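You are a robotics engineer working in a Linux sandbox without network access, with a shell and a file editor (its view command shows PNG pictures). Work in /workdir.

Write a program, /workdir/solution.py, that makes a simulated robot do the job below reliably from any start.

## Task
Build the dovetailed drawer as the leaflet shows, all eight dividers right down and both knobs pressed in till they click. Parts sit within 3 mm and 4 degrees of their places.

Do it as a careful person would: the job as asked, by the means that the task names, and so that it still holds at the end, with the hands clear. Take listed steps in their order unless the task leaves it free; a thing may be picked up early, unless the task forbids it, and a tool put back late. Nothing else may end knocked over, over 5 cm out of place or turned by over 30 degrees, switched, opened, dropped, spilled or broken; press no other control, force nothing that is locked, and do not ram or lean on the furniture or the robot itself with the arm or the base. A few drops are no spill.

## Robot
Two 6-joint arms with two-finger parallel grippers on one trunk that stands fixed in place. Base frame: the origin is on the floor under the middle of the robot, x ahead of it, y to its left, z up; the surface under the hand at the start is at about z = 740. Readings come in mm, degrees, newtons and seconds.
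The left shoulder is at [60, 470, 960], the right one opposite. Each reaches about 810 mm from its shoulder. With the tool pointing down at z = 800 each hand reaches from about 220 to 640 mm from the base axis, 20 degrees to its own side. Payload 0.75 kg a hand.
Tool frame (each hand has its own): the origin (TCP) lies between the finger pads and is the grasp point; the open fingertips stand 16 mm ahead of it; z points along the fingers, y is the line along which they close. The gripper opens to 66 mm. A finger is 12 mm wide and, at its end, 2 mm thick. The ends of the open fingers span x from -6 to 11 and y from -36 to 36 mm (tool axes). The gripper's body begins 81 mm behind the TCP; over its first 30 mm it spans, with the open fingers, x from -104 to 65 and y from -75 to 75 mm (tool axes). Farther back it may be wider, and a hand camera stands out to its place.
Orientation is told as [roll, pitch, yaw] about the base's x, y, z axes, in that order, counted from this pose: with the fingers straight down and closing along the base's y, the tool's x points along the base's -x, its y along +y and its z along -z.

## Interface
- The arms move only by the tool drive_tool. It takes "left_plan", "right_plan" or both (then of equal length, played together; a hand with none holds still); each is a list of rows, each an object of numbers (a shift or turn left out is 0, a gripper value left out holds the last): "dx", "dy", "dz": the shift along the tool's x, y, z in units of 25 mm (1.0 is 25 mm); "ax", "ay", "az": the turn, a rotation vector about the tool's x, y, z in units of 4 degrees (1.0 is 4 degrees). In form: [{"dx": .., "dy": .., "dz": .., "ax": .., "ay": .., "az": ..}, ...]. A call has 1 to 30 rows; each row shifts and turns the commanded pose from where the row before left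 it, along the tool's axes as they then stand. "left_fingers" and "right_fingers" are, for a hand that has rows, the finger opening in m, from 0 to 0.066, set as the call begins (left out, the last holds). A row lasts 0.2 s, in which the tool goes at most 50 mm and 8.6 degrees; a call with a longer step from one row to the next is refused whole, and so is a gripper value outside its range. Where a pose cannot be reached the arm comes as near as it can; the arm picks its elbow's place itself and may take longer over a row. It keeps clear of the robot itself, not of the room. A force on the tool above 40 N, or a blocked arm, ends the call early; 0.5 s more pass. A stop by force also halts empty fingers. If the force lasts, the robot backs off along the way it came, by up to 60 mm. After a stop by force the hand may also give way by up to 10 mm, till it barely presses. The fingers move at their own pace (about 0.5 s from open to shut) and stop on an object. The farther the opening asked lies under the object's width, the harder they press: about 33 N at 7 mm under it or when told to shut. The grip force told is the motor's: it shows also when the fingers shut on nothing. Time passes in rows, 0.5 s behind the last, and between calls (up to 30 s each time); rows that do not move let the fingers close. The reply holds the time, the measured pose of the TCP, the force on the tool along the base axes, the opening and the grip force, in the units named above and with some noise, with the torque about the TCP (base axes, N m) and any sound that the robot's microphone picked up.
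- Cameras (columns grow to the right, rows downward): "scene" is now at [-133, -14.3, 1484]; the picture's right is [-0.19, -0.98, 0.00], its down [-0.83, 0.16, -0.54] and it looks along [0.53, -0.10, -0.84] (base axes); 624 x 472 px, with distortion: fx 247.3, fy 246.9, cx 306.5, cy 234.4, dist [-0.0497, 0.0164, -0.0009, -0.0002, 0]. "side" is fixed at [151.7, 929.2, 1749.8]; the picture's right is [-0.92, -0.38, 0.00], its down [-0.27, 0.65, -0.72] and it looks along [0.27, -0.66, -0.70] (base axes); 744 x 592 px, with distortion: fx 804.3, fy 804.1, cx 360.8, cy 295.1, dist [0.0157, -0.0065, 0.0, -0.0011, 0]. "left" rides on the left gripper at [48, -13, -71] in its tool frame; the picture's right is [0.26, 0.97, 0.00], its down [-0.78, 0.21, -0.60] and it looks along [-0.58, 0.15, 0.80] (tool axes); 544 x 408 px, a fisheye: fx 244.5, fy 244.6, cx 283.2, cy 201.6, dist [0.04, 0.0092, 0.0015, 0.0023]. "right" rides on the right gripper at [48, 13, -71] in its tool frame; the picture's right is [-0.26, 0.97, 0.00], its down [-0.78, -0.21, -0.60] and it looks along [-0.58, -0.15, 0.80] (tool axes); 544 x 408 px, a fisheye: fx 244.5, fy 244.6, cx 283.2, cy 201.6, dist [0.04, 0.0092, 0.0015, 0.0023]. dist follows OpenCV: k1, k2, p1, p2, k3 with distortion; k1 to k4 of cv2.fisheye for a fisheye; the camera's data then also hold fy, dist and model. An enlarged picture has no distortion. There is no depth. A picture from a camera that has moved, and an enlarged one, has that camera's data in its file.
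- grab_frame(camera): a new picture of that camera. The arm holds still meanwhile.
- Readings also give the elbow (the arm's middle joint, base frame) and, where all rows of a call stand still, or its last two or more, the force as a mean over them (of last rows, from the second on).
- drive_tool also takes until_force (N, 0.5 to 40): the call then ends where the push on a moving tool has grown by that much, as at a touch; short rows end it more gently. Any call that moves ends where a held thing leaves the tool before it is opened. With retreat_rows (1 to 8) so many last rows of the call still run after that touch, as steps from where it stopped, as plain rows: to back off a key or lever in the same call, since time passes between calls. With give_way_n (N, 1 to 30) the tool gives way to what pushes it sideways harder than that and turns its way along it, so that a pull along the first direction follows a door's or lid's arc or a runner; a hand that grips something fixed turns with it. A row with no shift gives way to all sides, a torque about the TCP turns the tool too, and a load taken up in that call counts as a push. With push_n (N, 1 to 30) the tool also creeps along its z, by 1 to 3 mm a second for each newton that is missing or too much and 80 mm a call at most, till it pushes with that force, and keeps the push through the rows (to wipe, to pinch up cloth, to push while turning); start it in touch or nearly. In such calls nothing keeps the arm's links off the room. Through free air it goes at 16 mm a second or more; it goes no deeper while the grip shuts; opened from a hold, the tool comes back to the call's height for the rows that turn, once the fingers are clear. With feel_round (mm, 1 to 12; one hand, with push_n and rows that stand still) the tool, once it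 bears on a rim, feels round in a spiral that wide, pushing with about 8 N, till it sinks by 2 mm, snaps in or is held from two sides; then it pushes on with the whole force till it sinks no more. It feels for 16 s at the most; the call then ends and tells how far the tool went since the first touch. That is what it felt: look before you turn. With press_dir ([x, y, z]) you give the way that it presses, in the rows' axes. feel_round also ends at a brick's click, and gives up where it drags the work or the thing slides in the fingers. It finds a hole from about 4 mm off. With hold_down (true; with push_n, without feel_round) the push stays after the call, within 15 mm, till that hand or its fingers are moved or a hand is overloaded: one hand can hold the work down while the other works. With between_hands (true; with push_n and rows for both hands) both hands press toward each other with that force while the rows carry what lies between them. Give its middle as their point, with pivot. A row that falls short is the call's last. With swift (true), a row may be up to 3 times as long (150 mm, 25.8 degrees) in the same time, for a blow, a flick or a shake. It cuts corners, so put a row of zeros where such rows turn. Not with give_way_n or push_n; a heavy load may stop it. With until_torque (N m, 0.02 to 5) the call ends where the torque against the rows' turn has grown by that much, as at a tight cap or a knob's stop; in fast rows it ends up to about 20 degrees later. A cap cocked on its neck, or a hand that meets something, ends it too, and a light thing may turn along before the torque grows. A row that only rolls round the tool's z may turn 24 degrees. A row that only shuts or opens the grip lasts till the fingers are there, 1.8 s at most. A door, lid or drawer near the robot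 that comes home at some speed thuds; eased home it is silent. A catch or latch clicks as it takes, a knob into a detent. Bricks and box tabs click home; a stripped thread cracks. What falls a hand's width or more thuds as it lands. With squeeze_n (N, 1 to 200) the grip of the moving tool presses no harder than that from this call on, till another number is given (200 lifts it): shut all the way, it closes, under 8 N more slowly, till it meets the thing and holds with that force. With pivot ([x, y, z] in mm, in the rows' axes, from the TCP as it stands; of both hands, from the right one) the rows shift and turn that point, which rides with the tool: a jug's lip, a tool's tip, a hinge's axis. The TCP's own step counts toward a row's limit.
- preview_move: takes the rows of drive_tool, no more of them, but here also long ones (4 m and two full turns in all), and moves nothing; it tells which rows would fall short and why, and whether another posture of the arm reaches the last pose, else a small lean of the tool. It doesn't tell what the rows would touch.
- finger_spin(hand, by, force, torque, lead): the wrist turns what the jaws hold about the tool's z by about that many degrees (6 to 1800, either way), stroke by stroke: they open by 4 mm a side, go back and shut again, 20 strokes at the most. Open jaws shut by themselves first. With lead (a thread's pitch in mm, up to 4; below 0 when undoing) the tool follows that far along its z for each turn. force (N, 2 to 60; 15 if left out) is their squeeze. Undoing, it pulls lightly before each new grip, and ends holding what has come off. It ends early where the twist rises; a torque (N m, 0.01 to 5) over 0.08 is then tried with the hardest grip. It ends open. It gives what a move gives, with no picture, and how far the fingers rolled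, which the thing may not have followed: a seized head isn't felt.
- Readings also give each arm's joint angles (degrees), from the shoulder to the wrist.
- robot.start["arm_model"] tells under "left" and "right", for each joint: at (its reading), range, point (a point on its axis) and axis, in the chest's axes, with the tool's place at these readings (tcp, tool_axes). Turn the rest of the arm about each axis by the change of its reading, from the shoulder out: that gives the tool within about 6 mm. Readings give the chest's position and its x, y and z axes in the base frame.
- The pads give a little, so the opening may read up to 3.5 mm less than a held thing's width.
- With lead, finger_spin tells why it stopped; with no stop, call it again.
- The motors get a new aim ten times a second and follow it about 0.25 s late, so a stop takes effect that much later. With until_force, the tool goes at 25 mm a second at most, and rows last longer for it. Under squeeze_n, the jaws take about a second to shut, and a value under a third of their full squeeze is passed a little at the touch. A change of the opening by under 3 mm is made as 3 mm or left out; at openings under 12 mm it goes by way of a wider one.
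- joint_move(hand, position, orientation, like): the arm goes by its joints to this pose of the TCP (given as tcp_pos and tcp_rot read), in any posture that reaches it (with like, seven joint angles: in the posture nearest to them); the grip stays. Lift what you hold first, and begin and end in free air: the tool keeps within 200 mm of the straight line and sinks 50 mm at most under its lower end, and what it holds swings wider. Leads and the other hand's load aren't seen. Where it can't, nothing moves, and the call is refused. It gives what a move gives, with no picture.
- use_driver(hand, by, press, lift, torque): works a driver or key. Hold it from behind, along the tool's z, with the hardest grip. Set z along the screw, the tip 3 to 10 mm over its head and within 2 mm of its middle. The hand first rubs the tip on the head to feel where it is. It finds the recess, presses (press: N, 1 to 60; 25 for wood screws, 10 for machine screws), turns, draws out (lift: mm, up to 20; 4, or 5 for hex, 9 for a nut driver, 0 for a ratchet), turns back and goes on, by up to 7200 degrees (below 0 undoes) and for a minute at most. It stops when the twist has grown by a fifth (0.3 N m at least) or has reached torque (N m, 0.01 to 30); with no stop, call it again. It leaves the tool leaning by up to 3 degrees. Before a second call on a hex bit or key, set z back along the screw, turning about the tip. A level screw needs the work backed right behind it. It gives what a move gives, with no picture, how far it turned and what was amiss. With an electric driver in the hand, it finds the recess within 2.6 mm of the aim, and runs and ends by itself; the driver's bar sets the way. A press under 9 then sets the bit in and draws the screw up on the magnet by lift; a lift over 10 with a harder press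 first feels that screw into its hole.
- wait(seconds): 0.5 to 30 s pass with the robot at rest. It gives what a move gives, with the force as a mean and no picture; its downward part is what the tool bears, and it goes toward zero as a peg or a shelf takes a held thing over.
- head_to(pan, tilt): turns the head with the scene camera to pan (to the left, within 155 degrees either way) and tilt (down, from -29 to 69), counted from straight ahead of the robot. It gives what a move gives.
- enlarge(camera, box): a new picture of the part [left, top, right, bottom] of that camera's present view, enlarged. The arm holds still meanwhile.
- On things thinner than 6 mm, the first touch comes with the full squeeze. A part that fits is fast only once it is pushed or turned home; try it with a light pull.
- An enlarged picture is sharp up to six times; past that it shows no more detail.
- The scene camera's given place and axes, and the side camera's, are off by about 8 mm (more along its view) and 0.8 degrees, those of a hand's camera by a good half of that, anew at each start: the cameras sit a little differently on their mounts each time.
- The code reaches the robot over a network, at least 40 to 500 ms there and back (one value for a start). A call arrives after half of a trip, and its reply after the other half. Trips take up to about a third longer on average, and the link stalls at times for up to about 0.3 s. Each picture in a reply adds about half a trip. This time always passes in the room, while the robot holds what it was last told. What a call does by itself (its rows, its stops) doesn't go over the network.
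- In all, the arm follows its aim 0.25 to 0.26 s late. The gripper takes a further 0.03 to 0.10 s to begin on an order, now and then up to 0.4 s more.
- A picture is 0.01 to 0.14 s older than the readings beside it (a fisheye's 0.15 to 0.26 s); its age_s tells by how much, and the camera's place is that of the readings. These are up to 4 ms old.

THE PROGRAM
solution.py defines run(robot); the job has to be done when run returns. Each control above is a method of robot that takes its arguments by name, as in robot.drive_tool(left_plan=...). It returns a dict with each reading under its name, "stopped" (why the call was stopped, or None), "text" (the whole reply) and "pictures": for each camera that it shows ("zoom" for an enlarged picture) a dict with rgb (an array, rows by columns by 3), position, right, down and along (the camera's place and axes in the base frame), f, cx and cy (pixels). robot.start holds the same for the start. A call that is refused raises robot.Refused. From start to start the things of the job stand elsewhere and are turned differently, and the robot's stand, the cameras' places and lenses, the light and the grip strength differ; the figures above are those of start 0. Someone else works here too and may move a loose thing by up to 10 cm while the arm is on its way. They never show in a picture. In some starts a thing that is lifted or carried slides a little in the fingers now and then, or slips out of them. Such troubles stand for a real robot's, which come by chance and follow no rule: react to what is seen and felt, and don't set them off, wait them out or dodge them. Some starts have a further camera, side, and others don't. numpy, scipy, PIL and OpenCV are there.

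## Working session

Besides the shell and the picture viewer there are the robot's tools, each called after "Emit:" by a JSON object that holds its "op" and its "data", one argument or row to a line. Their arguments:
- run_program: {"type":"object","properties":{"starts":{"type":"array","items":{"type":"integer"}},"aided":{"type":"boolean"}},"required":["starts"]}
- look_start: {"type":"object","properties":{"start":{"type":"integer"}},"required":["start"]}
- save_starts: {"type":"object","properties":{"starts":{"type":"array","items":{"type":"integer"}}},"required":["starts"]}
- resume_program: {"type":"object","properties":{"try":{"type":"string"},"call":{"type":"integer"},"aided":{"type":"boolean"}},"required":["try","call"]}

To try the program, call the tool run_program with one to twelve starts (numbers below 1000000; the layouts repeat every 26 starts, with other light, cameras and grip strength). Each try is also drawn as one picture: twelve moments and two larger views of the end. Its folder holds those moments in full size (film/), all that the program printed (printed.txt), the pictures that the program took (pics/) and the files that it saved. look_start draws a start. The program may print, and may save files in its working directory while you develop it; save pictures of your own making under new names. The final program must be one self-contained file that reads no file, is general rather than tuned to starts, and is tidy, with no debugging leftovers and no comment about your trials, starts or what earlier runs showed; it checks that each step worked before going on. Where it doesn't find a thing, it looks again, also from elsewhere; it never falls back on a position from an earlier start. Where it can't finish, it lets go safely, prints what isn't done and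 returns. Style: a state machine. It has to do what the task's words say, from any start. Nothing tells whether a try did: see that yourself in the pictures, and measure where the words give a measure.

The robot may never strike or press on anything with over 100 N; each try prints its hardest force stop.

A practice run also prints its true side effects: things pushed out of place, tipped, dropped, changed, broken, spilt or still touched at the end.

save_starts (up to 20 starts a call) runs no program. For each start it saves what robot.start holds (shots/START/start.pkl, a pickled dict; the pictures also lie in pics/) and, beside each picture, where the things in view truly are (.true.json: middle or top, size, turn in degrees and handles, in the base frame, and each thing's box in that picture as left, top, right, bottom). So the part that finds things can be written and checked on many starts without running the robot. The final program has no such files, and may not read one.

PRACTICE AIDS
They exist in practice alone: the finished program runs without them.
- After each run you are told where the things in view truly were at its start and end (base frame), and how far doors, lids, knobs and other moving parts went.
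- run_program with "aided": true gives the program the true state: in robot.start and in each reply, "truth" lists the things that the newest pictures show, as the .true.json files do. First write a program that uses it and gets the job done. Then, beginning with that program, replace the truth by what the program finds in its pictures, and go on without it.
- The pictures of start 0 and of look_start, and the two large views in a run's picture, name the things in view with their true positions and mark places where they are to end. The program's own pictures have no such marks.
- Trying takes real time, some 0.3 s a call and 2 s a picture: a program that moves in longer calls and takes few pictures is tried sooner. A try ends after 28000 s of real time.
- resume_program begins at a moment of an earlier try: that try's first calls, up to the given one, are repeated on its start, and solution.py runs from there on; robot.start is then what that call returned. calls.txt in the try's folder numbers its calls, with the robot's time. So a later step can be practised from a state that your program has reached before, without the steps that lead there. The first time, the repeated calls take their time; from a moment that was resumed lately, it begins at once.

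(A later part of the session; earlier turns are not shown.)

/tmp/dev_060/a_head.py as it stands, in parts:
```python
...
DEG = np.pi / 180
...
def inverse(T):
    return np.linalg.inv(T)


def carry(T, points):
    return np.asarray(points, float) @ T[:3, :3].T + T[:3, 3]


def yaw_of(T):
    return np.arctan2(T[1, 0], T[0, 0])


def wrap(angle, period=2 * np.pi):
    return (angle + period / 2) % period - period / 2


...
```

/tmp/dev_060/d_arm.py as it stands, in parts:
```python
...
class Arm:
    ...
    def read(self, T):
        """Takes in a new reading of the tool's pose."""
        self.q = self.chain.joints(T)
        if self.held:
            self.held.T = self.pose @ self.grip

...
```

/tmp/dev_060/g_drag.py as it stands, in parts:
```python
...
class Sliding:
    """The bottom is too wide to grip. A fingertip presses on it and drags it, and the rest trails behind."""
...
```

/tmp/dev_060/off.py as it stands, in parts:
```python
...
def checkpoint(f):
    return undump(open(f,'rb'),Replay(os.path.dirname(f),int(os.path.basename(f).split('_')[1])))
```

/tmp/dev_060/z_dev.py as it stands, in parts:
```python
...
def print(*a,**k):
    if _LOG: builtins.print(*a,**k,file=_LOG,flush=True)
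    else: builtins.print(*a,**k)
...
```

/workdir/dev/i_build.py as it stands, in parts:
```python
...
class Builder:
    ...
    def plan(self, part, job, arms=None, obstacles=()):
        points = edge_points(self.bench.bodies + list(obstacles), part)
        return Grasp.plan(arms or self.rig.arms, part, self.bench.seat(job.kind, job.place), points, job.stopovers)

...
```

```bash
cd /workdir; cat dev/d_arm.py
```

```text
# ---------------------------------------------------------------- arms

DOWN = np.diag([-1.0, 1.0, -1.0])
REACH = 588.0
OVERHEAD = TABLE + WALL + 24
JOINT_LOW = np.array([-170, -85, 12, -165, 8, -171]) * DEG
JOINT_HIGH = np.array([170, 80.8, 160, 165, 122, 171]) * DEG


def tool_pose(reply, hand):
    axes = Rotation.from_euler("xyz", reply[hand + "_tcp_rot"], degrees=True).as_matrix()
    return pose(reply[hand + "_tcp_pos"], axes @ DOWN)


class Chain:
    """An arm's joints: waist, shoulder, elbow, forearm roll, wrist pitch and wrist roll, all 0 when upright."""

    AXES = (EZ, EY, EY, EZ, EY, EZ)

    def __init__(self, start, hand):
        model = start["arm_model"][hand]
        points = np.array(model["point"] + [model["tcp"]])[[1, 3, 5, 7]]
        self.shoulder = points[0] + start["chest position"]
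        self.upper, self.fore, self.palm = np.linalg.norm(np.diff(points, axis=0), axis=1)

    def frames(self, q):
        """The frame of each link, and last that of the tool."""
        T, out = pose(self.shoulder), []
        for axis, angle, length in zip(self.AXES, q, (0, self.upper, self.fore, 0, 0, self.palm)):
            T = T @ pose(axes=turn(axis * angle))
            out.append(T)
            T = T @ pose(EZ * length)
        return out + [T]

    def tool(self, q):
        return self.frames(q)[-1]

    def joints(self, T):
        x, y, z = T[:3, 3] - self.palm * T[:3, 2] - self.shoulder
        reach = np.linalg.norm((x, y, z))
        elbow = np.arccos(np.clip((reach ** 2 - self.upper ** 2 - self.fore ** 2) / (2 * self.upper * self.fore), -1, 1))
        shoulder = np.arctan2(np.hypot(x, y), z) - np.arctan2(self.fore * np.sin(elbow), self.upper + self.fore * np.cos(elbow))
        waist = np.arctan2(y, x)
        M = (turn(EZ * waist) @ turn(EY * (shoulder + elbow))).T @ T[:3, :3]
        return np.array([waist, shoulder, elbow, np.arctan2(M[1, 2], M[0, 2]), np.arccos(np.clip(M[2, 2], -1, 1)),
                         np.arctan2(M[2, 1], -M[2, 0])])


class Trouble(Exception):
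    """A step did not go as it should."""


class Missing(Trouble):
    """A thing is not where it was thought to be."""


class Calibration:
    """Where the tool truly is at given joint readings; a Kalman filter learns it from the hand camera."""

    # Shift and tilt of the arm's foot, joint offsets, sag of the links, shift and turn of the tool.
    SPREAD = np.r_[12, 12, 5, [0.5 * DEG] * 2, np.array([1, 0.6, 0.6, 1, 1, 2]) * DEG, [0.6 * DEG] * 4, [3] * 3, [2 * DEG] * 3]
    DRIFT = np.r_[[0.7] * 3, np.zeros(12), [0.3] * 3, [0.25 * DEG] * 3]

    def __init__(self, chain):
        self.chain, self.state, self.covariance = chain, np.zeros(len(self.SPREAD)), np.diag(self.SPREAD ** 2)
        self.last = None

    def tool(self, q, state=None):
        s = self.state if state is None else state
        upper, fore, hand = np.sin(np.cumsum(q[[1, 2, 4]]))
        sag = np.array([0, s[11] * upper + s[12] * fore, s[13] * fore, 0, s[14] * hand, 0])
        foot = pose(s[:3]) @ about(self.chain.shoulder, (s[3], s[4], 0))
        return foot @ self.chain.tool(q + s[5:11] + sag) @ pose(s[15:18], turn(s[18:21]))

    def joints(self, T):
        """The readings at which the tool is truly at this pose."""
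        q = self.chain.joints(T)
        for _ in range(4):
            q = self.chain.joints(T @ inverse(self.tool(q)) @ self.chain.tool(q))
        return q

    def doubt(self, q):
        """The freedoms of the tool's pose at these readings, about its place and in the base's axes."""
        if self.last is not None:
            way = np.linalg.norm((q - self.last) * (1, 1, 1, 0.5, 0.5, 0.3))
            self.covariance += np.diag(self.DRIFT ** 2) * min(1.0, 0.03 + way / (40 * DEG))
        self.last, here = q, self.tool(q)
        steps = np.diag(self.SPREAD) * 0.01
        slope = np.array([twist(here, self.tool(q, self.state + step)) / step.sum() for step in steps]).T
        freedoms = np.linalg.cholesky(slope @ self.covariance @ slope.T)
        self.gain = np.linalg.solve(freedoms, slope @ self.covariance).T
        self.freedoms = freedoms
        return freedoms

    def learn(self, T, covariance):
        """Takes in the pose that a fit has found within the freedoms last given."""
        for _ in range(3):
            self.state = self.state + self.gain @ np.linalg.solve(self.freedoms, twist(self.tool(self.last), T))
        self.covariance = self.covariance - self.gain @ (np.eye(6) - covariance) @ self.gain.T


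class Arm:
    """Moves a tool to true poses: the aims that it sends allow for the joints' sag and friction."""

    STILL = np.array([0.012, 0.06, 0.04, 0.03, 0.03, 0.02]) * DEG
    JOINT_MARGINS = np.array([12, 6, 12, 12, 12, 12]) * DEG
    MOST_BIAS = np.r_[[9.0] * 3, [1.5 * DEG] * 3]

    def __init__(self, rig, hand):
        self.rig, self.hand, self.side = rig, hand, 1 if hand == "left" else -1
        self.chain = Chain(rig.reply, hand)
        self.calibration = Calibration(self.chain)
        self.q = self.chain.joints(tool_pose(rig.reply, hand))
        self.aim = self.chain.tool(self.q)
        self.wanted, self.heading, self.bias = self.q, np.ones(6), np.zeros(6)
        self.given_mount, self.pictures = inverse(self.aim) @ camera_pose(rig.reply["pictures"][hand]), 1
        self.mount = self.find_mount(rig.reply["pictures"][hand])
        self.held, self.grip = None, np.eye(4)
        self.rest = flat(330, self.side * 560, 1040, self.side * 20 * DEG) @ pose(axes=DOWN)

    def find_mount(self, picture):
        """The camera's true pose on the tool, from the fingers in its picture."""
        camera = Frame(self.given_mount)
        fit = Fit([View(picture, camera)], self.fingers(np.eye(4), BLADES, "finger"))
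        fit.free([camera], camera.T, leeway(4, 0.3))
        if fit.seek().refine((3, 2, 1, 0.8)).support()[0] < 0.6:
            fit.undo()
        return camera.T

    @property
    def other(self):
        return self.rig.right if self.hand == "left" else self.rig.left

    @property
    def pose(self):
        return self.calibration.tool(self.q)

    @property
    def planned(self):
        return self.calibration.tool(self.wanted)

    @property
    def opening(self):
        return self.rig.reply[self.hand + "_width"]

    @property
    def squeeze(self):
        return self.rig.reply[self.hand + "_finger_force"]

    def grips(self, part):
        return -4.5 < self.opening - span(part, inverse(part.T) @ self.pose) < 1.5

    def read(self, T):
        """Takes in a new reading of the tool's pose."""
        self.q = self.chain.joints(T)
        if self.held:
            self.held.T = self.pose @ self.grip

    def read_camera(self, T):
        """Takes in the camera's pose, which is newer than the last reading; the two agree on average."""
        self.pictures += 1
        seen = inverse(tool_pose(self.rig.reply, self.hand)) @ T
        self.given_mount = between(self.given_mount, seen, 1 / self.pictures)
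        self.read(T @ inverse(self.given_mount))

    def fingers(self, T, solids=FINGERS, kind="arm"):
        return [Body(kind, T @ pose(EY * side * self.opening / 2), solids[side]) for side in (-1, 1)]

    def bodies(self):
        links = self.chain.frames(self.q)
        return self.fingers(self.pose) + [Body("arm", self.pose, PALM)] + [Body("arm", links[k], LINK) for k in (1, 2)]

    def aim_for(self, q, heading):
        """The commanded pose that brings the joints to these readings when they come in these directions."""
        upper, fore = np.sin(np.cumsum(q[1:3]))
        load = 0.55 * upper + 0.45 * fore
        sag = np.array([0, 1.9 * load, 0.4, 0, 0, 0])
        friction = np.array([0.12, 0.25 + 1.15 * load, 0.43, 0.13, 0.16, 0.15])
        return nudged(self.chain.tool(q - (sag - heading * friction) * DEG), self.bias)

    def send(self, aims, opening=None, **options):
        """Plays commanded poses; gives the reason if the arm was stopped."""
        rows = []
        for aim in aims:
            start, (distance, angle) = self.aim, apart(self.aim, aim)
            count = int(max(distance / 48, angle / (8.3 * DEG))) + 1
            for k in range(1, count + 1):
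                step = inverse(self.aim) @ between(start, aim, k / count)
                rows.append(dict(zip(("dx", "dy", "dz", "ax", "ay", "az"),
                                     np.r_[step[:3, 3] / 25, turn_of(step) / (4 * DEG)].tolist())))
                self.aim = between(start, aim, k / count)
        if opening is not None:
            options[self.hand + "_fingers"] = float(np.clip(opening, 0, 66)) / 1000
        for k in range(0, len(rows), 30):
            reply = self.rig.call("drive_tool", **{self.hand + "_plan": rows[k:k + 30]}, **options)
            if reply["stopped"] or "out of reach" in reply["text"]:
                self.wanted, self.aim = self.q, self.chain.tool(self.q)
                return reply["stopped"] or "out of reach"
        return None

    def follow(self, path, opening=None, learning=0.3):
        """Goes through these joint readings, one a row. Coming down in free air, it learns by how much it misses."""
        aims = []
        for q in path:
            moves = np.abs(q - self.wanted) > self.STILL
            self.heading = np.where(moves, np.sign(q - self.wanted), self.heading)
            self.wanted = np.where(moves, q, self.wanted)
            aims.append(self.aim_for(q, self.heading))
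        self.wanted = path[-1]
        stopped = self.send(aims + aims[-1:], opening)
        if stopped:
            raise Trouble(f"the {self.hand} arm was stopped: {stopped}")
        if self.heading[1] > 0:
            miss = twist(self.chain.tool(self.q), self.chain.tool(self.wanted))
            self.bias = np.clip(self.bias + learning * miss, -self.MOST_BIAS, self.MOST_BIAS)

    def straight(self, start, goal, step):
        """The joint readings along a straight line between true poses, so many mm apart."""
        distance, angle = apart(start, goal)
        count = int(max(distance, angle * 250) / step) + 1
        return [self.joints(between(start, goal, k / count)) for k in range(1, count + 1)]

    def joints(self, T):
        return np.clip(self.calibration.joints(self.in_reach(T)), JOINT_LOW, JOINT_HIGH)

    def line(self, goal, step=20.0, **options):
        self.follow(self.straight(self.planned, goal, step), **options)

    def home_in(self, via, goal, tolerance, tries=5):
        """Comes to the goal by the same short way again and again, till it ends within the tolerance."""
        limits = np.r_[tolerance, tolerance, max(tolerance, 0.8), [0.7 * tolerance * DEG] * 3]
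        for k in range(tries):
            self.follow(self.straight(self.planned, via, 5) + self.straight(via, goal, 1.5), learning=0)
            miss = twist(self.pose, self.planned)
            if np.abs(miss / limits).max() < 1 + k / 4 or miss[2] < -7:
                break
            self.bias = np.clip(self.bias + 0.6 * miss, -self.MOST_BIAS, self.MOST_BIAS)

    @staticmethod
    def miss_between(A, B):
        return np.linalg.norm(twist(A, B) * (1, 1, 0.5, 50, 50, 100))

    def in_reach(self, T):
        """The pose, drawn toward the shoulder where it lies too far out."""
        wrist = T[:3, 3] - T[:3, 2] * self.chain.palm - self.chain.shoulder
        return pose(-unit(wrist * (1, 1, 0)) * max(0, np.linalg.norm(wrist) - REACH - 8)) @ T

    def lowest(self, T):
        """The height of the lowest point of the fingers and their load, with the tool at this pose."""
        points = [carry(T, box([0], (-33, 33), [TIP]))] + ([Body(self.held.kind, T @ self.grip).corners()] if self.held else [])
        return np.vstack(points)[:, 2].min()

    def overhead(self, T, spare=0):
        """The pose raised till the hand and its load pass over everything on the table."""
        return lifted(T, max(0, OVERHEAD + spare - self.lowest(T)))

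    def travel(self, goal, opening=None):
        """Rises, goes across on the near side of the table, and comes down at the goal. A load gets room to sag."""
        start, spare = self.planned, 35 * bool(self.held)
        up, over = self.overhead(start, spare), self.overhead(goal, spare)
        marks = [up[:3, 3], over[:3, 3]]
        if np.linalg.norm(marks[0] - marks[1]) > 150:
            marks[1:1] = [np.r_[min(mark[0], 470), mark[1:]] for mark in marks]
        way = np.cumsum([0] + [np.linalg.norm(b - a) + 1e-6 for a, b in zip(marks, marks[1:])])
        swing = np.linspace(*(self.calibration.joints(self.in_reach(T)) for T in (up, over)), 9)
        yaws = np.unwrap([np.arctan2(*self.calibration.tool(q)[1::-1, 1]) for q in swing])
        yaw = yaws[-1] - yaws[0]
        count = int(max(way[-1] / 28, abs(yaw) / (5 * DEG), np.ptp(swing, axis=0).max() / (6 * DEG))) + 4
        path, shares = [], (1 - np.cos(np.linspace(0, np.pi, count)[1:])) / 2
        for share in shares:
            axes = turn(EZ * yaw * share) @ between(up, pose(axes=turn(-EZ * yaw)) @ over, share)[:3, :3]
            place = np.array([np.interp(share * way[-1], way, axis) for axis in np.transpose(marks)])
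            path.append(self.joints(self.overhead(pose(place, axes), spare)))
        if np.abs(np.diff(path, axis=0)).max() > 20 * DEG:
            # The wrist would flip over on that way, so the joints go evenly instead.
            evenly = swing[0] + np.outer(shares, swing[-1] - swing[0])
            path = [self.joints(self.overhead(self.calibration.tool(q), spare)) for q in evenly]
        self.follow(self.straight(start, up, 20.0) + path + self.straight(over, goal, 20.0), opening=opening)

    def withdraw(self):
        if apart(self.pose, self.rest)[0] > 40:
            self.travel(self.rest)

    def strain(self, T, height=0):
        """0 for a pose that is reached with ease, also from this height above it."""
        q = self.calibration.joints(T)
        wrist = np.linalg.norm(self.chain.frames(q)[4][:3, 3] - self.chain.shoulder)
        tightness = (1 - np.minimum(q - JOINT_LOW, JOINT_HIGH - q) / self.JOINT_MARGINS).clip(0)
        strain = (20 * (tightness ** 2).sum() + (max(0, wrist - REACH + 45) / 30) ** 2 + (max(0, wrist - REACH) / 2) ** 2
                  + self.miss_between(self.calibration.tool(q.clip(JOINT_LOW, JOINT_HIGH)), T))
        return max(strain, self.strain(lifted(T, height))) if height and strain < 100 else strain

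    def jump(self, goal):
        """Goes by the robot's own joint move, after which the commanded pose is known exactly."""
        q, self.bias = self.joints(goal), np.zeros(6)
        self.heading = np.where(np.abs(q - self.wanted) > 0.5 * DEG, np.sign(q - self.wanted), self.heading)
        aim = self.aim_for(q, self.heading)
        angles = Rotation.from_matrix(aim[:3, :3] @ DOWN).as_euler("xyz", degrees=True)
        self.rig.call("joint_move", hand=self.hand, position=aim[:3, 3].tolist(), orientation=angles.tolist(),
                      like=list(self.rig.reply[self.hand + "_joint angles"]))
        self.wanted, self.aim = q, aim

    def back_off(self, shift):
        """Leaves what the tool has pressed on, from wherever the robot's own pressing has left its aim."""
        self.send([pose(shift * share) @ self.aim for share in np.linspace(0.2, 1, 5)])
        self.jump(self.pose)

    def set_fingers(self, opening, rows=4):
        self.send([self.aim] * rows, opening)


class Rig:
    """The robot with its newest readings."""

    def __init__(self, robot):
        self.robot, self.reply, self.clicks = robot, robot.start, 0
        self.left, self.right = self.arms = Arm(self, "left"), Arm(self, "right")

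    def call(self, control, **arguments):
        try:
            self.reply = getattr(self.robot, control)(**arguments)
        except self.robot.Refused as refusal:
            raise Trouble(f"{control} was refused: {refusal}") from None
        self.clicks += "snap" in str(self.reply.get("heard"))
        for arm in self.arms:
            arm.read(tool_pose(self.reply, arm.hand))
        return self.reply

    def picture(self, camera, window=None):
        if window is None:
            return self.robot.grab_frame(camera=camera)["pictures"][camera]
        return self.robot.enlarge(camera=camera, box=[int(v) for v in window])["pictures"]["zoom"]
```

```bash
cd /workdir; sed -n 1,150p dev/e_find.py; cat /tmp/mkx.py; cat /tmp/xd.py; cat dev/z_dev.py
```

```text
# ---------------------------------------------------------------- searching the table

class TopView:
    """Pictures laid flat on planes over the table, in which the outlines of upright boxes are searched."""

    CELL, WAYS, RIM = 2.0, 24, 90

    def __init__(self, views, low, high, table_rim=None):
        self.views, self.low = views, np.array(low, float)
        self.size = np.ceil((np.array(high) - low) / self.CELL).astype(int)
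        cells = np.mgrid[-self.RIM:self.size[0] + self.RIM, -self.RIM:self.size[1] + self.RIM]
        self.grid, self.planes = cells.transpose(1, 2, 0) * self.CELL + low, {}
        angles = np.arange(self.WAYS) * 2 * np.pi / self.WAYS
        self.normals = np.c_[np.cos(angles), np.sin(angles)].astype(np.float32)
        self.turned_away = np.moveaxis((self.grid - views[0].camera.T[:2, 3]) @ self.normals.T > 0, 2, 0)
        self.table_rim = self.grey_patch() if table_rim is None else table_rim
        self.on_table = self.filled([self.table_rim], self.low, self.size)

    def flatten(self, z):
        """The colours on a plane, how wooden they are, and where the pictures show them."""
        shape = self.grid.shape[:2]
        points = np.c_[self.grid.reshape(-1, 2), np.full(shape[0] * shape[1], z)]
        rgb, margin = np.zeros(shape + (3,), np.float32), np.zeros(shape)
        for view in self.views:
            uv = view.pixels(points).reshape(*shape, 2)
            room = np.minimum(uv, np.array([view.width, view.height]) - uv).min(2)
            rgb[room > margin] = view.colours(uv)[room > margin]
            margin = np.maximum(margin, room)
        warmth = cv2.blur(np.log((rgb[..., 0] + 15) / (rgb[..., 2] + 15)), (3, 3))
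        table = np.percentile(warmth[margin > 0], 25) if margin.any() else 0
        return rgb, np.clip((warmth - np.float32(table) - 0.05) / 0.15, 0, 1), margin > 4

    def grey_patch(self):
        """The rim of the largest grey patch."""
        _, wood, seen = self.flatten(TABLE)
        inner = np.s_[self.RIM:-self.RIM, self.RIM:-self.RIM]
        grey = cv2.erode(((wood < 0.5) & seen)[inner].astype(np.uint8), np.ones((7, 7)))
        _, labels, stats, _ = cv2.connectedComponentsWithStats(grey)
        if len(stats) < 2:
            raise Trouble("the table is not to be seen")
        points = self.grid[inner][labels == 1 + np.argmax(stats[1:, cv2.CC_STAT_AREA])]
        return points[ConvexHull(points).vertices]

    @classmethod
    def filled(cls, polygons, low, size):
        """A map of cells that is 1 inside these convex polygons."""
        out = np.zeros(size, np.uint8)
        for corners in polygons:
            cells = np.round((corners[:, :2] - low) / cls.CELL).astype(np.int32)
            cv2.fillConvexPoly(out, cv2.convexHull(cells[:, ::-1].copy()), 1)
        return out

    def plane(self, z):
        """How clearly wood ends at each cell, for each way that its edge may face."""
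        if z not in self.planes:
            rgb, wood, seen = self.flatten(z)
            light = np.log(rgb.sum(2) + 60)
            out = np.zeros(self.turned_away.shape, np.float32)
            for weight, feature, size in ((170, woodness(rgb), 0.1), (85, light, 0.06)):
                slope = np.stack([cv2.Sobel(feature, cv2.CV_32F, i, 1 - i) / -4 for i in (0, 1)], axis=2)
                strength = (slope ** 2).sum(2)
                along = np.moveaxis(unit(slope) @ self.normals.T, 2, 0)
                share = along * along if feature is light else np.maximum(along, 0) ** 2
                out += weight * strength / (strength + size ** 2) * (share * share) ** 2
            self.planes[z] = (out * cv2.dilate(wood, np.ones((15, 15))) * seen).astype(np.uint8)
        return self.planes[z]

    def search(self, members, count):
        """The likeliest poses of the first member; they may be half a turn off."""
        samples, layers = [], {}
        for body in members:
            if body.kind == "knob":
                continue
            (length, width), T = body.solid.high[:2], inverse(members[0].T) @ body.T
            foot, top = round(body.T[2, 3]), round(body.T[2, 3] + body.solid.top)
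            if (foot, top) not in layers:
                layers[foot, top] = np.where(self.turned_away, self.plane(top), self.plane(foot))
            for k in range(4):
                out, along = (length, width) if k % 2 == 0 else (width, length)
                side = T @ flat(0, 0, 0, k * np.pi / 2)
                for s in np.linspace(-0.9, 0.9, int((8 + along / 8) / len(members) ** 0.6)):
                    samples.append((layers[foot, top], carry(side, (out, s * along, 0)), yaw_of(side)))
        maps, points, ways = zip(*samples)
        best, best_yaw = np.zeros(self.size, np.uint16), np.zeros(self.size)
        for yaw in np.arange(0, np.pi, 1.2 * self.CELL / np.abs(points).max()):
            cells = np.round(carry(flat(0, 0, 0, yaw), points)[:, :2] / self.CELL).astype(int) + self.RIM
            facings = np.round((np.array(ways) + yaw) / (2 * np.pi) * self.WAYS).astype(int) % self.WAYS
            score = np.zeros(self.size, np.uint16)
            for layer, (i, j), facing in zip(maps, cells, facings):
                score += layer[facing, i:i + self.size[0], j:j + self.size[1]]
            best_yaw[score > best] = yaw
            best = np.maximum(best, score)
        best *= self.on_table
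        peaks = np.argwhere((best == cv2.dilate(best, np.ones((11, 11)))) & (best > 0))
        peaks = peaks[np.argsort(-best[tuple(peaks.T)].astype(int))[:count]]
        return [flat(*(self.low + peak * self.CELL), members[0].T[2, 3], best_yaw[tuple(peak)]) for peak in peaks]


def put(members, T):
    """Moves bodies together, the first one to this pose."""
    motion = T @ inverse(members[0].T)
    for body in members:
        body.T = motion @ body.T


def overlap(body, others):
    """Whether the body reaches into any of the others."""
    low, high = body.solid.low + 3, body.solid.high - 3
    points = np.stack(np.meshgrid(*np.linspace(low, high, 9).T), -1).reshape(-1, 3)
    points = carry(body.T, points[body.solid.depth(points) < -1.5])
    return any(other.solid.depth(carry(inverse(other.T), points)).min() < 0 for other in others)


def fit_either_way(views, members, others, distance=0.0, flips=(0, np.pi)):
    """Fits the members as they stand and turned end for end, and leaves them the better way; gives the support.

    The camera's distance from them may be in doubt by so many mm."""
    start, camera, results = members[0].T, views[0].camera, []
    for flip in flips:
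        put(members, start @ flat(0, 0, 0, flip))
        fit, place = Fit(views, members, others), camera.T
        fit.slide(members, (12, 4), 2)
        fit.free([camera], np.eye(4), np.r_[unit(start[:3, 3] - place[:3, 3]) * distance, 0, 0, 0][:, None])
        support, points = fit.seek(1500, (5, 3, 2)).refine((2, 1.5, 1)).support()
        results.append(((support - 0.45) * points, support * points / (points + 30), members[0].T))
        camera.T = place
    _, support, best = max(results, key=lambda result: result[0])
    put(members, best)
    return support


def find(top, members, others, count, distance=0.0, known=False, turnable=True):
    """Puts the members where the pictures bear them out best, clear of the others; gives the support.

    If their last place is known, they are looked for near it; if they are not turnable, they keep about their heading."""
    last, reach = members[0].T, 170 if known else np.inf
    results = [(0.0, last)]
    for guess in [last] * known + top.search(members, 60):
        put(members, guess)
        if len(results) <= count + known and apart(guess, last)[0] < reach and not overlap(members[0], others):
            flips = (0, np.pi) if turnable else [np.pi * (apart(guess, last)[1] > np.pi / 2)]
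            support = fit_either_way(top.views, members, others, distance, flips)
            results.append((0.0 if overlap(members[0], others) else support, members[0].T))
            if guess is last and support > 0.55:
                reach = 75
    support, best = max(results, key=lambda result: result[0])
    put(members, best)
    return support
import sys
open('/tmp/xe.py','w').write('''
FORCE,PRE,STEP,SEG,LEN=%s
def drag(self, part, start, end, force):
    force=FORCE; end=start+(end-start)*min(1,LEN/np.linalg.norm(end-start))
    reach = {arm: max(np.linalg.norm((p - arm.chain.shoulder)[:2]) for p in (start, end)) for arm in self.rig.arms}
    arm = self.use(min(reach, key=lambda arm: reach[arm] - 25 * (arm is self.arm)))
    outward = np.arctan2(*((start + end) / 2 - arm.chain.shoulder)[1::-1])
    touch = inverse(part.T) @ pose(start, pointing_out(outward, reach[arm])) @ pose(-EZ * TIP)
    arm.travel(arm.overhead(part.T @ touch), opening=0)
    self.bench.look(arm, [part])
    arm.line(lifted(part.T @ touch, 12))
    arm.line(lifted(part.T @ touch, 3), 5, learning=0)
    def say(w): builtins.print(w,carry(arm.pose,EZ*TIP),self.rig.reply[arm.hand+'_contact_force'],self.rig.reply['t'],self.rig.reply['text'][-160:].replace('\\n',' ') if w=='pressed' else '')
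    say('over')
    arm.send([arm.aim] * 4, push_n=force); say('pressed')
    shares = np.linspace(0, 1, int(np.linalg.norm(end - start) / STEP) + 3)[1:]
    aims=[arm.aim]*PRE+[pose((end - start) * share) @ arm.aim for share in np.r_[shares, 1]]
    for k in range(0,len(aims),SEG):
        arm.send(aims[k:k+SEG], push_n=force); say('row %%d'%%(k+SEG))
        if SEG<30: self.bench.zoom_on([part])
    arm.back_off(EZ * 100); raise Trouble('end')
Builder.drag=drag
STOP=lambda b,s: b.job.troubles>0
'''%sys.argv[1])
STOP=lambda b,s: b.sited or b.rig.robot.n>70

# ================================================================ dev harness
import pickle,time,io,os,traceback
np.set_printoptions(precision=1,suppress=True,linewidth=200,floatmode='fixed',sign=' ')
D6=np.array([1,1,1,1/DEG,1/DEG,1/DEG])
class Proxy:
    def __init__(s,robot,n): s.r,s.n,s.start,s.Refused=robot,n,robot.start,robot.Refused
    def __getattr__(s,k):
        f=getattr(s.r,k)
        def g(**a):
            s.n+=1; r=f(**a)
            if r.get('stopped'): print('   STOP',s.n,r['stopped'])
            for key in r:
                if key not in s.r.start and key not in ('stopped','text','pictures','truth') and 'mean' not in key and 'allow a turn' not in key and k not in ('grab_frame','enlarge'): print('   NOTE',s.n,key,str(r[key])[:200])
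            return r
        return g
import builtins
_LOG=open('log.txt','w') if __name__!='__main__' and 'load' not in globals() else None
def print(*a,**k):
    if _LOG: builtins.print(*a,**k,file=_LOG,flush=True)
    else: builtins.print(*a,**k)
def _shared():
    d={('solid',k):v for k,v in SOLIDS.items()}
    d.update({('cls',k):v for k,v in globals().items() if isinstance(v,type) and v.__module__==__name__})
    d.update({('f',k):v for k,v in FINGERS.items()}); d.update({('palm',0):PALM,('link',0):LINK,('deck',0):DECK})
    return d
def dump(state,robot,name):
    ids={id(v):k for k,v in _shared().items()}; ids[id(robot)]=('robot',0)
    class P(pickle.Pickler):
        def persistent_id(s,o):
            if isinstance(o,np.ndarray) and o.ndim==3 and o.size>1e5: return ('big',0)
            return ids.get(id(o))
    with open(name,'wb') as f: P(f).dump(state)
def undump(f,robot):
    d=_shared(); d['robot',0]=robot; d['big',0]=None
    class U(pickle.Unpickler):
        def persistent_load(s,k): return d[tuple(k)]
    return U(f).load()
def draw(view,fit):
    im=np.clip(view.rgb,0,255).astype(np.uint8)[:,:,::-1].copy()
    for e in fit.edges:
        if e.view is view:
            for (u,v),s in zip(view.pixels(e.points()),e.support()):
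                cv2.circle(im,(int(u*16),int(v*16)),12,(0,255,0) if s>.5 else (255,255,0) if s>.2 else (0,0,255),-1,cv2.LINE_AA,4)
    return im
CUR={}
def status():
    b=CUR.get('b'); o=''
    try:
        if b.arm and b.arm.held: o=' off '+str(b.offset()*D6)
    except Exception: pass
    return o
_look=Bench.look
def look(self,arm,*a,**k):
    T0,G0,t=arm.pose,arm.grip,time.time(); n=self.rig.robot.n
    if DUMP_LOOKS: dump((self,arm,a,k),self.rig.robot,f'lk_{n:04d}.pkl')
    try: fit=_look(self,arm,*a,**k)
    except Trouble as e: print('  look',n,'FAILED',e); raise
    part=CUR['b'].jobs[0].part if CUR['b'].jobs else None
    print('  look',n,'corr',twist(T0,arm.pose)*D6,'sup',' '.join('%.2f'%fit.support(view=v)[0] for v in fit.views),*(['part %.2f/%d'%fit.support([part]),'pl %.2f'%fit.placed([part]),'foc %.2f'%fit.placed([b for b in (a[0] if a else ()) if b is not arm.held])] if part else []),*(['grip',twist(np.eye(4),arm.grip@inverse(G0))*D6] if arm.held else []),status(),'%.0fs'%(time.time()-t))
    with open('groups.txt','a') as f: f.write(repr((n,[(g[0].kind,round(float(fit.support(g)[0]),2),fit.support(g)[1]) for g in self.groups if fit.support(g)[1]]))+'\n')
    ims=[draw(v,fit) for v in fit.views]; h=ims[0].shape[0]
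    cv2.imwrite(f'L_{n:04d}.jpg',np.hstack([cv2.resize(i,(i.shape[1]*h//i.shape[0],h),interpolation=cv2.INTER_AREA) for i in ims]),[1,88])
    return fit
Bench.look=look
_mend=Builder.mend_for
def mend_for(self,*a):
    m=_mend(self,*a); print('checked',self.job.name,self.offset()*D6,self.end_heights(),'slack %.1f'%self.bench.slack() if self.job.kind=='face' else '','->',m and m.__name__); return m
Builder.mend_for=mend_for
_follow=Arm.follow
def follow(self,path,*a,**k):
    q0=self.q
    try: _follow(self,path,*a,**k)
    finally:
        with open('moves.txt','a') as f: f.write(repr((self.rig.robot.n,self.hand,k.get('learning',.3)>0,self.held.kind if self.held else '',[np.round(v/DEG,3).tolist() for v in (q0,path[-1],self.q,self.chain.joints(self.aim),self.heading*DEG)]))+'\n')
        if VERBOSE: print('  move',self.rig.robot.n,self.hand[0],len(path),'miss',twist(self.calibration.tool(path[-1]),self.pose)*D6,'F',np.round(self.rig.reply[self.hand+'_contact_force']),'w',self.opening,status())
Arm.follow=follow
VERBOSE=True; DUMP_LOOKS=True; RESUME=None; STOP=lambda b,state:False; PATCH=lambda b,state:state
def run(robot):
    t=time.time()
    if RESUME:
        robot=Proxy(robot,RESUME[1]); state=undump(io.BytesIO(RESUME[0]),robot); b=state.__self__
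        CUR["b"]=b; state=PATCH(b,state)
    else:
        robot=Proxy(robot,0); b=Builder(robot); state=b.begin
    CUR['b']=b
    while state and not STOP(b,state):
        dump(state,robot,f'ck_{robot.n:04d}_{state.__name__}.pkl')
        print(f'[{robot.n}] {state.__name__}',b.jobs[0].name if b.jobs else '','t=%.0f real=%.0f'%(b.rig.reply['t'],time.time()-t))
        if state.__name__=='reach':
            g=b.job.grasp; print('  grasp',g.arm.hand,'tilt %.0f at %.0f open %.0f/%.0f cost %.1f'%(np.arcsin(g.hold[0,2])/DEG,carry(g.hold,(2.5,0,TIP))[0],g.opening,g.release,g.cost),'drop',g.drop,'top',g.from_top,'inner',(lambda S:(S[:3,3]-g.arm.chain.shoulder)@S[:3,0]*g.lead<0)(b.bench.seat(b.job.kind,b.job.place)@g.flip),'unseen',g.hold[0,0]*g.lead<0)
        try: state=b.step(state) if hasattr(b,'step') else state()
        except Exception:
            print(traceback.format_exc()[-900:]); builtins.print(traceback.format_exc()[-400:]); break
    print('END real %.0f'%(time.time()-t)); builtins.print('END real %.0f left %d'%(time.time()-t,len(b.jobs)),[(j.name,j.troubles) for j in b.done+b.jobs if j.troubles])
_step=Builder.step
def step(self,state):
    def f():
        try: return state()
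        except Trouble: raise
        except Exception: print('Error',traceback.format_exc()[-900:]); builtins.print(traceback.format_exc()[-400:]); raise
    class S:
        def __call__(s): return f()
        def __eq__(s,o): return state==o
    return _step(self,S())
Builder.step=step
DROPS=None
_lift=Builder.lift_out
def lift_out(self):
    j=self.job; arm=self.arm
    if DROPS and not j.troubles and not j.stopovers and DROPS(self):
        r=np.random.default_rng(int(abs(arm.pose[0,3])*1000)); h=r.uniform(25,75); T=lifted(arm.pose,h); arm.line(T,10,learning=0)
        v=r.normal(size=3)*(14,4,6)*DEG*min(1,h/60); s=r.normal(size=3)*(12,12,0)*(h>45); print('   DROP',j.name,'h %.0f'%h,v/DEG,s)
        arm.line(pose(s)@about(arm.held.centre(),arm.held.T[:3,:3]@v)@T,10,learning=0)
        arm.set_fingers(40); arm.set_fingers(0); raise Trouble('dropped on purpose')
    _lift(self)
Builder.lift_out=lift_out
_find=Fallen.find
def ffind(self,*a):
    s=_find(self,*a); p=self.part; print('   fallen',p.kind,'%.2f'%s,p.centre(),Rotation.from_matrix(p.T[:3,:3]).as_euler('ZYX',degrees=True))
    if _LOG and len(self.views)>1:
        fit=Fit(self.views,[p],self.others); fit.gather(4); [e.search(4) for e in fit.edges]; ims=[draw(v,fit) for v in self.views]; h=ims[0].shape[0]
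        cv2.imwrite(f'F_{CUR["b"].rig.robot.n:04d}.jpg',np.hstack([cv2.resize(i,(i.shape[1]*h//i.shape[0],h),interpolation=cv2.INTER_AREA) for i in ims]),[1,88])
    return s
Fallen.find=ffind
_de=Builder.look
def _lk(self):
    r=_de(self)
    if self.job.kind in('long','short'): print('     ends',self.divider_ends().ravel())
    return r
Builder.look=_lk

MOVES=None
def _shift(b,group,what):
    r=np.random.default_rng(int(abs(group[0].T[0,3])*1000)); a=r.uniform(0,2*np.pi); d=r.uniform(10,100); yaw=r.normal()*10
    T=pose((d*np.cos(a),d*np.sin(a),0))@about(group[0].T[:3,3],EZ*yaw*DEG)@group[0].T
    if T[0,3]>300: print('   MOVED',what,'%.0f at %.0f yaw %.0f'%(d,a/DEG,yaw)); put(group,T)
_pg=Builder.plan_grasp
def plan_grasp(self,parts):
    j=self.job
    if MOVES and not j.troubles and not j.stopovers and MOVES(self): _shift(self,self.bench.group_of(parts[0]),j.name)
    return _pg(self,parts)
Builder.plan_grasp=plan_grasp
_cal=Builder.calibrate
def calibrate(self):
    r=_cal(self)
    if MOVES and MOVES(self): _shift(self,self.bench.built,'bottom')
    return r
Builder.calibrate=calibrate
```

```bash
cd /workdir; cat /tmp/a3.py; python /tmp/a3.py 057 060 2>&1 | tail -70; sed -n 1,40p dev/h_grasp.py; grep -n "FINGERS\|BLADES\|^TIP" dev/a_head.py dev/b_shapes.py
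```

```text
exec(open('/workdir/dev/off.py').read())
for d in sorted(sum([glob.glob(f'/workdir/runs/{r}_*') for r in sys.argv[1:]],[])):
    fs=sorted(glob.glob(f'{d}/ck_*_slide_bottom.pkl')); o=[]; prev=None
    for f in fs:
        b=checkpoint(f).__self__; T=b.bench.bottom.T
        if prev is not None:
            P,p=prev; q=carry(T@inverse(P),p[0]); want=p[1]-p[0]
            o.append('%s%.0f/%.0f'%(b.arm.hand[0],(q-p[0])@want/np.linalg.norm(want),np.linalg.norm(want)))
        if f==fs[-1]: break
        p=Sliding(b.bench).plan(); prev=(T,p) if p else None
    print(d[-12:],' '.join(o))
057_start153 l81/83
057_start154 l147/94 l17/23 l100/134 l34/40
057_start155 l92/100 l27/33
057_start156 l218/230
057_start157 l118/124 r165/182 r33/45
057_start158 l154/162
057_start159 r45/54 l11/16 r127/137 l125/135
057_start160 r5/27
057_start161 l191/205 r201/211 l111/121
057_start162 l154/165 r146/155
057_start163 r44/49
057_start164 l53/212 l47/147 l72/100 r85/137 r18/53 r8/35 l7/28
060_start165 l115/129
060_start166 r76/85
060_start172 l110/119
060_start175 r172/183
060_start177 l300/316 r64/69 l39/46
060_start178 r95/105
060_start179 l80/83
060_start180 l73/89 l130/161 l49/60 l62/67
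060_start181 l91/100
060_start182 l21/230 l46/209 l143/164
060_start183 l123/128 r170/183 r37/48
060_start184 l153/163


# ---------------------------------------------------------------- grasps

def clearance(T, openings, points):
    """The room between the gripper at this pose and these points, for each opening."""
    local = carry(inverse(T), points)
    local = np.vstack([local[np.linalg.norm(local + 50 * EZ, axis=1) < 140], 140 * EZ])
    palm = min(PALM.depth(local).min(), carry(T, np.vstack(PALM.corners))[:, 2].min() - TABLE) - 4
    local[:, 1] = abs(local[:, 1])
    tips = [carry(T, box((-2.4, 7.5), (-opening / 2, opening / 2), [TIP]))[:, 2].min() - TABLE for opening in openings]
    fingers = [FINGERS[1].depth(local - EY * opening / 2).min() for opening in openings]
    return np.minimum(np.minimum(fingers, palm), 7 + 4 * np.array(tips))


def edge_points(bodies, but=None):
    deck = np.array([(178, y, 832) for y in range(-600, 600, 4)])
    return np.vstack([deck] + [carry(body.T, body.solid.point[::2]) for body in bodies if body is not but])


def leanings(point, roll_deg=0, aside=0):
    """Tool poses that put the fingertips on a point from above, leaning along x by different angles.

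    With aside it is the tip of the open finger toward -y, and with roll the tool also points toward +y."""
    return [pose(point, turn(EX * roll_deg * DEG) @ turn(EY * tilt * DEG) @ turn(EZ * yaw) @ DOWN)
            @ pose((-2.5, aside * np.cos(yaw), -TIP)) for tilt in range(-55, 56, 5) for yaw in (0, np.pi)]


def pointing_out(heading, distance):
    """The axes of a tool that leans just enough to reach so far from the shoulder."""
    return turn(EZ * heading) @ turn(-EY * np.arcsin(np.clip((distance - 555) / 216, 0, 0.8))) @ DOWN


def slant(T):
    """The cost of a tool that does not point straight down."""
    return 16 * (1 + T[2, 2])


class Grasp:
    """A hold on a part: the tool's pose in the part's frame, and the way to take the part and to seat it."""
dev/b_shapes.py:96:TIP = 16.0
dev/b_shapes.py:178:BLADES = {side: finger_solid(side) for side in (-1, 1)}
dev/b_shapes.py:179:FINGERS = {side: shade(*finger_corners(side)) for side in (-1, 1)}
```

```bash
cd /workdir; cat > /tmp/a4.py <<'E'
exec(open('/workdir/dev/off.py').read())
for d in sorted(sum([glob.glob(f'/workdir/runs/{r}') for r in sys.argv[1:]],[])):
    fs=sorted(glob.glob(f'{d}/ck_*_slide_bottom.pkl')); prev=None
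    for f in fs:
        b=checkpoint(f).__self__; T=b.bench.bottom.T
        if prev is not None:
            P,p=prev; q=carry(T@inverse(P),p[0]); want=p[1]-p[0]
            reach=max(np.linalg.norm((x-b.arm.chain.shoulder)[:2]) for x in p[:2])
            out=np.arctan2(*((p[0]+p[1])/2-b.arm.chain.shoulder)[1::-1])
            print(d[-12:],b.arm.hand[0],'%4.0f/%4.0f'%((q-p[0])@want/np.linalg.norm(want),np.linalg.norm(want)),'reach %.0f tilt %.0f'%(reach,np.arcsin(np.clip((reach-555)/216,0,.8))/DEG),'dir rel out %4.0f'%(wrap(np.arctan2(want[1],want[0])-out)/DEG),'touch',carry(inverse(P),p[0])[:2].round(),'dir in board %4.0f'%(wrap(np.arctan2(want[1],want[0])-yaw_of(P))/DEG), p[0][:2].round(),p[1][:2].round())
        if f==fs[-1]: break
        p=Sliding(b.bench).plan(); prev=(T,p) if p else None
E
python /tmp/a4.py '057_*' '060_*'; sed -n 92,182p dev/b_shapes.py
```

```text
057_start153 l   81/  83 reach 540 tilt 0 dir rel out -150 touch [-100.00   60.00] dir in board  154 [ 362.00   23.00] [ 289.00   62.00]
057_start154 l  147/  94 reach 611 tilt 15 dir rel out -148 touch [-100.00  -60.00] dir in board  122 [ 485.00   31.00] [ 394.00   57.00]
057_start154 l   17/  23 reach 388 tilt 0 dir rel out  120 touch [-100.00   60.00] dir in board   39 [ 281.00  151.00] [ 290.00  172.00]
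057_start154 l  100/ 134 reach 626 tilt 19 dir rel out  -62 touch [100.00 -60.00] dir in board -129 [ 520.00  142.00] [ 487.00   12.00]
057_start154 l   34/  40 reach 550 tilt 0 dir rel out  -50 touch [ 100.00   60.00] dir in board  -94 [ 485.00  163.00] [ 487.00  123.00]
057_start155 l   92/ 100 reach 492 tilt 0 dir rel out -118 touch [-100.00   60.00] dir in board -152 [ 390.00  105.00] [ 291.00   89.00]
057_start155 l   27/  33 reach 598 tilt 12 dir rel out  144 touch [ 100.00   60.00] dir in board  110 [ 497.00   61.00] [ 490.00   93.00]
057_start156 l  218/ 230 reach 615 tilt 16 dir rel out -137 touch [-100.00   60.00] dir in board -169 [ 516.00   57.00] [ 287.00   82.00]
057_start157 l  118/ 124 reach 631 tilt 21 dir rel out   33 touch [ 100.00   60.00] dir in board  -62 [ 418.00   83.00] [ 540.00   60.00]
057_start157 r  165/ 182 reach 486 tilt 0 dir rel out   91 touch [-100.00  -60.00] dir in board  108 [ 432.00 -157.00] [290.00 -44.00]
057_start157 r   33/  45 reach 632 tilt 21 dir rel out -150 touch [100.00 -60.00] dir in board -115 [501.00 -17.00] [490.00 -61.00]
057_start158 l  154/ 162 reach 555 tilt 0 dir rel out -120 touch [-100.00   60.00] dir in board -147 [ 452.00   77.00] [ 291.00   55.00]
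057_start159 r   45/  54 reach 564 tilt 2 dir rel out   48 touch [-100.00   60.00] dir in board   57 [341.00 -23.00] [ 325.00   28.00]
057_start159 l   11/  16 reach 524 tilt 0 dir rel out  160 touch [-100.00   60.00] dir in board   57 [ 331.00   21.00] [ 328.00   37.00]
057_start159 r  127/ 137 reach 538 tilt 0 dir rel out   99 touch [-100.00  -60.00] dir in board  114 [406.00 -58.00] [281.00  -2.00]
057_start159 l  125/ 135 reach 590 tilt 9 dir rel out  -21 touch [ 100.00   60.00] dir in board  -86 [ 424.00  182.00] [ 487.00   62.00]
057_start160 r    5/  27 reach 580 tilt 7 dir rel out   82 touch [ 0.00  0.00] dir in board  136 [408.00 -10.00] [ 388.00    8.00]
057_start161 l  191/ 205 reach 594 tilt 10 dir rel out -133 touch [100.00 -60.00] dir in board   81 [ 519.00   93.00] [ 314.00   93.00]
057_start161 r  201/ 211 reach 631 tilt 21 dir rel out  -28 touch [-100.00   60.00] dir in board -112 [ 352.00 -134.00] [557.00 -80.00]
057_start161 l  111/ 121 reach 500 tilt 0 dir rel out -104 touch [100.00 -60.00] dir in board   43 [ 402.00  105.00] [ 290.00   59.00]
057_start162 l  154/ 165 reach 630 tilt 20 dir rel out   17 touch [ 100.00   60.00] dir in board  -69 [ 426.00  173.00] [ 582.00  119.00]
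057_start162 r  146/ 155 reach 548 tilt 0 dir rel out  111 touch [-100.00  -60.00] dir in board  140 [440.00 -75.00] [290.00 -35.00]
057_start163 r   44/  49 reach 507 tilt 0 dir rel out  107 touch [-100.00  -60.00] dir in board  158 [337.00 -46.00] [290.00 -35.00]
057_start164 l   53/ 212 reach 620 tilt 17 dir rel out -116 touch [-100.00   60.00] dir in board -120 [ 502.00   36.00] [294.00  -5.00]
057_start164 l   47/ 147 reach 597 tilt 11 dir rel out -118 touch [-100.00   60.00] dir in board -133 [ 451.00   19.00] [ 305.00    2.00]
057_start164 l   72/ 100 reach 574 tilt 5 dir rel out -116 touch [-100.00   60.00] dir in board -141 [ 405.00   11.00] [ 306.00    0.00]
057_start164 r   85/ 137 reach 618 tilt 17 dir rel out   30 touch [100.00 -60.00] dir in board   93 [ 469.00 -183.00] [517.00 -55.00]
057_start164 r   18/  53 reach 632 tilt 21 dir rel out   80 touch [ 100.00    0.00] dir in board  133 [517.00 -48.00] [486.00  -4.00]
057_start164 r    8/  35 reach 632 tilt 21 dir rel out   88 touch [ 100.00    0.00] dir in board  139 [511.00 -30.00] [487.00  -4.00]
057_start164 l    7/  28 reach 625 tilt 19 dir rel out -175 touch [ 100.00   60.00] dir in board  146 [ 511.00   37.00] [ 489.00   55.00]
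060_start165 l  115/ 129 reach 559 tilt 1 dir rel out  -78 touch [ 0.00  0.00] dir in board -130 [ 464.00  121.00] [ 388.00   17.00]
060_start166 r   76/  85 reach 443 tilt 0 dir rel out   71 touch [ 100.00   60.00] dir in board  -73 [ 336.00 -160.00] [288.00 -90.00]
060_start172 l  110/ 119 reach 520 tilt 0 dir rel out -124 touch [-100.00   60.00] dir in board -167 [ 407.00   83.00] [ 288.00   79.00]
060_start175 r  172/ 183 reach 610 tilt 15 dir rel out  119 touch [-100.00  -60.00] dir in board  141 [475.00 -23.00] [293.00  -4.00]
060_start177 l  300/ 316 reach 611 tilt 15 dir rel out -125 touch [100.00 -60.00] dir in board   73 [ 599.00  182.00] [ 294.00  100.00]
060_start177 r   64/  69 reach 623 tilt 18 dir rel out   15 touch [-100.00   60.00] dir in board  -99 [455.00 -77.00] [489.00 -18.00]
060_start177 l   39/  46 reach 449 tilt 0 dir rel out  -54 touch [100.00 -60.00] dir in board   77 [ 305.00  126.00] [ 288.00   83.00]
060_start178 r   95/ 105 reach 531 tilt 0 dir rel out   87 touch [-100.00    0.00] dir in board  137 [375.00 -50.00] [ 288.00    9.00]
060_start179 l   80/  83 reach 539 tilt 0 dir rel out -150 touch [-100.00   60.00] dir in board  155 [ 362.00   23.00] [ 289.00   62.00]
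060_start180 l   73/  89 reach 610 tilt 15 dir rel out -151 touch [-100.00  -60.00] dir in board  120 [ 483.00   30.00] [ 399.00   59.00]
060_start180 l  130/ 161 reach 622 tilt 18 dir rel out  -87 touch [100.00 -60.00] dir in board -156 [ 585.00  153.00] [ 491.00   22.00]
060_start180 l   49/  60 reach 485 tilt 0 dir rel out  163 touch [-100.00   -0.00] dir in board   88 [ 302.00   49.00] [ 287.00  108.00]
060_start180 l   62/  67 reach 555 tilt 0 dir rel out  -42 touch [ 100.00   60.00] dir in board  -87 [ 477.00  183.00] [ 489.00  117.00]
060_start181 l   91/ 100 reach 491 tilt 0 dir rel out -117 touch [-100.00   60.00] dir in board -152 [ 389.00  105.00] [ 290.00   88.00]
060_start182 l   21/ 230 reach 614 tilt 16 dir rel out -137 touch [-100.00   60.00] dir in board -170 [ 515.00   57.00] [ 287.00   82.00]
060_start182 l   46/ 209 reach 598 tilt 12 dir rel out -137 touch [-100.00   60.00] dir in board -173 [ 494.00   58.00] [ 287.00   83.00]
060_start182 l  143/ 164 reach 564 tilt 2 dir rel out -134 touch [-100.00   60.00] dir in board -179 [ 449.00   60.00] [ 285.00   79.00]
060_start183 l  123/ 128 reach 630 tilt 20 dir rel out   36 touch [ 100.00   60.00] dir in board  -59 [ 417.00   83.00] [ 544.00   67.00]
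060_start183 r  170/ 183 reach 496 tilt 0 dir rel out   93 touch [-100.00  -60.00] dir in board  111 [ 438.00 -149.00] [290.00 -42.00]
060_start183 r   37/  48 reach 633 tilt 21 dir rel out -145 touch [100.00 -60.00] dir in board -110 [498.00 -13.00] [490.00 -60.00]
060_start184 l  153/ 163 reach 555 tilt 0 dir rel out -120 touch [-100.00   60.00] dir in board -147 [ 452.00   77.00] [ 291.00   55.00]
LONG_AT, SHORT_AT = np.arange(-1, 2) * 39.0, np.arange(-2, 3) * 118 / 3
HOLE_AT, HOLE_HEIGHT, PEG = 59.0, 29.0, 11.0
SLOT_PITCH, SLOT_FLOOR = 35.0, 8.0
CRADLES = ((7.8, -30, 20), (7.8, 30, 20))
TIP = 16.0
THICKNESS = dict(side=12.0, back=16.0, face=18.0, long=6.0, short=6.0, knob=24.0)


def bottom_solid():
    across = (-SHOULDER, SHOULDER)
    tongues = box((-118.8, 118.8), across, (6, FLOOR)) + box((-120, 120), across, (7, FLOOR - 1))
    return Solid([box((-115, 115), across, (0, 6)), tongues])


def side_solid():
    def wall(start, end, ys, foot):
        return box((start, end), ys, (foot, WALL - 5)) + box(np.clip((start, end), -73.3, 73.3), ys, [WALL])

    pieces = [box((-SHOULDER, SHOULDER), (-6, 6), (0, 5.6)), wall(-SHOULDER, SHOULDER, (-6, 0.6), 0),
              wall(-SHOULDER, SHOULDER, (-6, 3), 11.4)]
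    pieces += [wall(start, end, (-6, 6), 11.4) for start, end in spans(-SHOULDER, SHOULDER, LONG_AT, 7)]
    tail = box([73.3], (-2.95, 2.95), (0, WALL - 5)) + box([84], (-5.6, 5.6), (0, WALL - 5))
    tail += box([73.3], (-1.75, 1.75), [WALL]) + box([82.4], (-3.95, 3.95), [WALL])
    return Solid(pieces + mirrored([tail]))


def board_solid(thickness, rings=()):
    """The back or the face."""
    t, z = thickness / 2, (0, WALL)
    floor = t - 9.4
    pieces = [box((-140, 140), (-t, floor), z), box((-100, 100), (-t, t - 3), z)]
    pieces += [box(x, (-t, t), z) for x in spans(-100, 100, SHORT_AT, 7)]
    cheeks = [box([SIDE_AT + s * 3.8], [t], z) + box([SIDE_AT + s * 6.2], [floor], z) + box([end], (floor, t), z)
              for s, end in ((-1, 100), (1, 140))]
    return Solid(pieces + mirrored(cheeks), rings)


def divider_solid(half, notches, notched_on_top):
    t, c = (-3, 3), 1.45
    pieces = [box((-half, half), t, (c, 18.5)) + box((c - half, half - c), t, [0])]
    pieces += [box((a, b), t, (18.5, DIVIDER - c)) + box((a + c, b - c), t, [DIVIDER])
               for a, b in spans(-half, half, notches, 6.9)]
    return Solid(pieces if notched_on_top else [[(x, y, DIVIDER - z) for x, y, z in p] for p in pieces])


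def slots(count):
    return (np.arange(count) - (count - 1) / 2) * SLOT_PITCH


def holder_solid(half, count):
    edge = slots(count)[-1] + 16
    ribs = [box((-half, half), y, (0, 18)) for y in spans(-edge, edge, slots(count), 7)]
    return Solid([box((-half, half), (-edge, edge), (0, SLOT_FLOOR))] + ribs)


def knob_solid():
    """Along x, the peg ahead; the origin is where the peg leaves the flange."""
    profile = [[(PEG, 3.4), (PEG - 1.6, 5), (0, 5)], [(0, 12), (-3, 12), (-7, 7)], [(-7, 7), (-11, 7)],
               [(-11, 7), (-16, 12), (-22, 12), (-26, 8)]]
    angles = np.arange(24) * np.pi / 12
    return Solid([[(x, r * np.cos(a), r * np.sin(a)) for x, r in part for a in angles] for part in profile])


def tray_solid():
    rails = [box((-24, 24), (y - 2, y + 2), (8, 13)) for y in (-43, -17, 17, 43)]
    return Solid([box((-28, 28), (-60, 60), (0, 8))] + rails, top=8)


def finger_corners(side):
    """In the tool's axes, with the pad at y = 0: the blade, and the knuckle behind it."""
    blade = box((-2.4, 7.5), (0, 1.7 * side), [TIP]) + box((-24.3, 19.6), (6 * side, 28.5 * side), [-45])
    return blade, box((-25, 28), (6 * side, 35 * side), (-81, -40))


def finger_solid(side):
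    """The blade alone, with the edges of its front part."""
    solid = Solid(finger_corners(side)[:1])
    solid.rank[solid.point[:, 2] < -35] = np.inf
    return solid


def shade(*pieces):
    """A solid that only hides things or stands in the way."""
    return Solid(pieces, edges=False)


BLADES = {side: finger_solid(side) for side in (-1, 1)}
FINGERS = {side: shade(*finger_corners(side)) for side in (-1, 1)}
PALM = shade(box((-35, 35), (-75, 75), (-111, -81)), box((-104, -35), (-30, 30), (-135, -81)),
             box((-40, 65), (-40, 40), (-215, -83)))
LINK = shade(box((-35, 35), (-40, 40), (-30, 330)))
```

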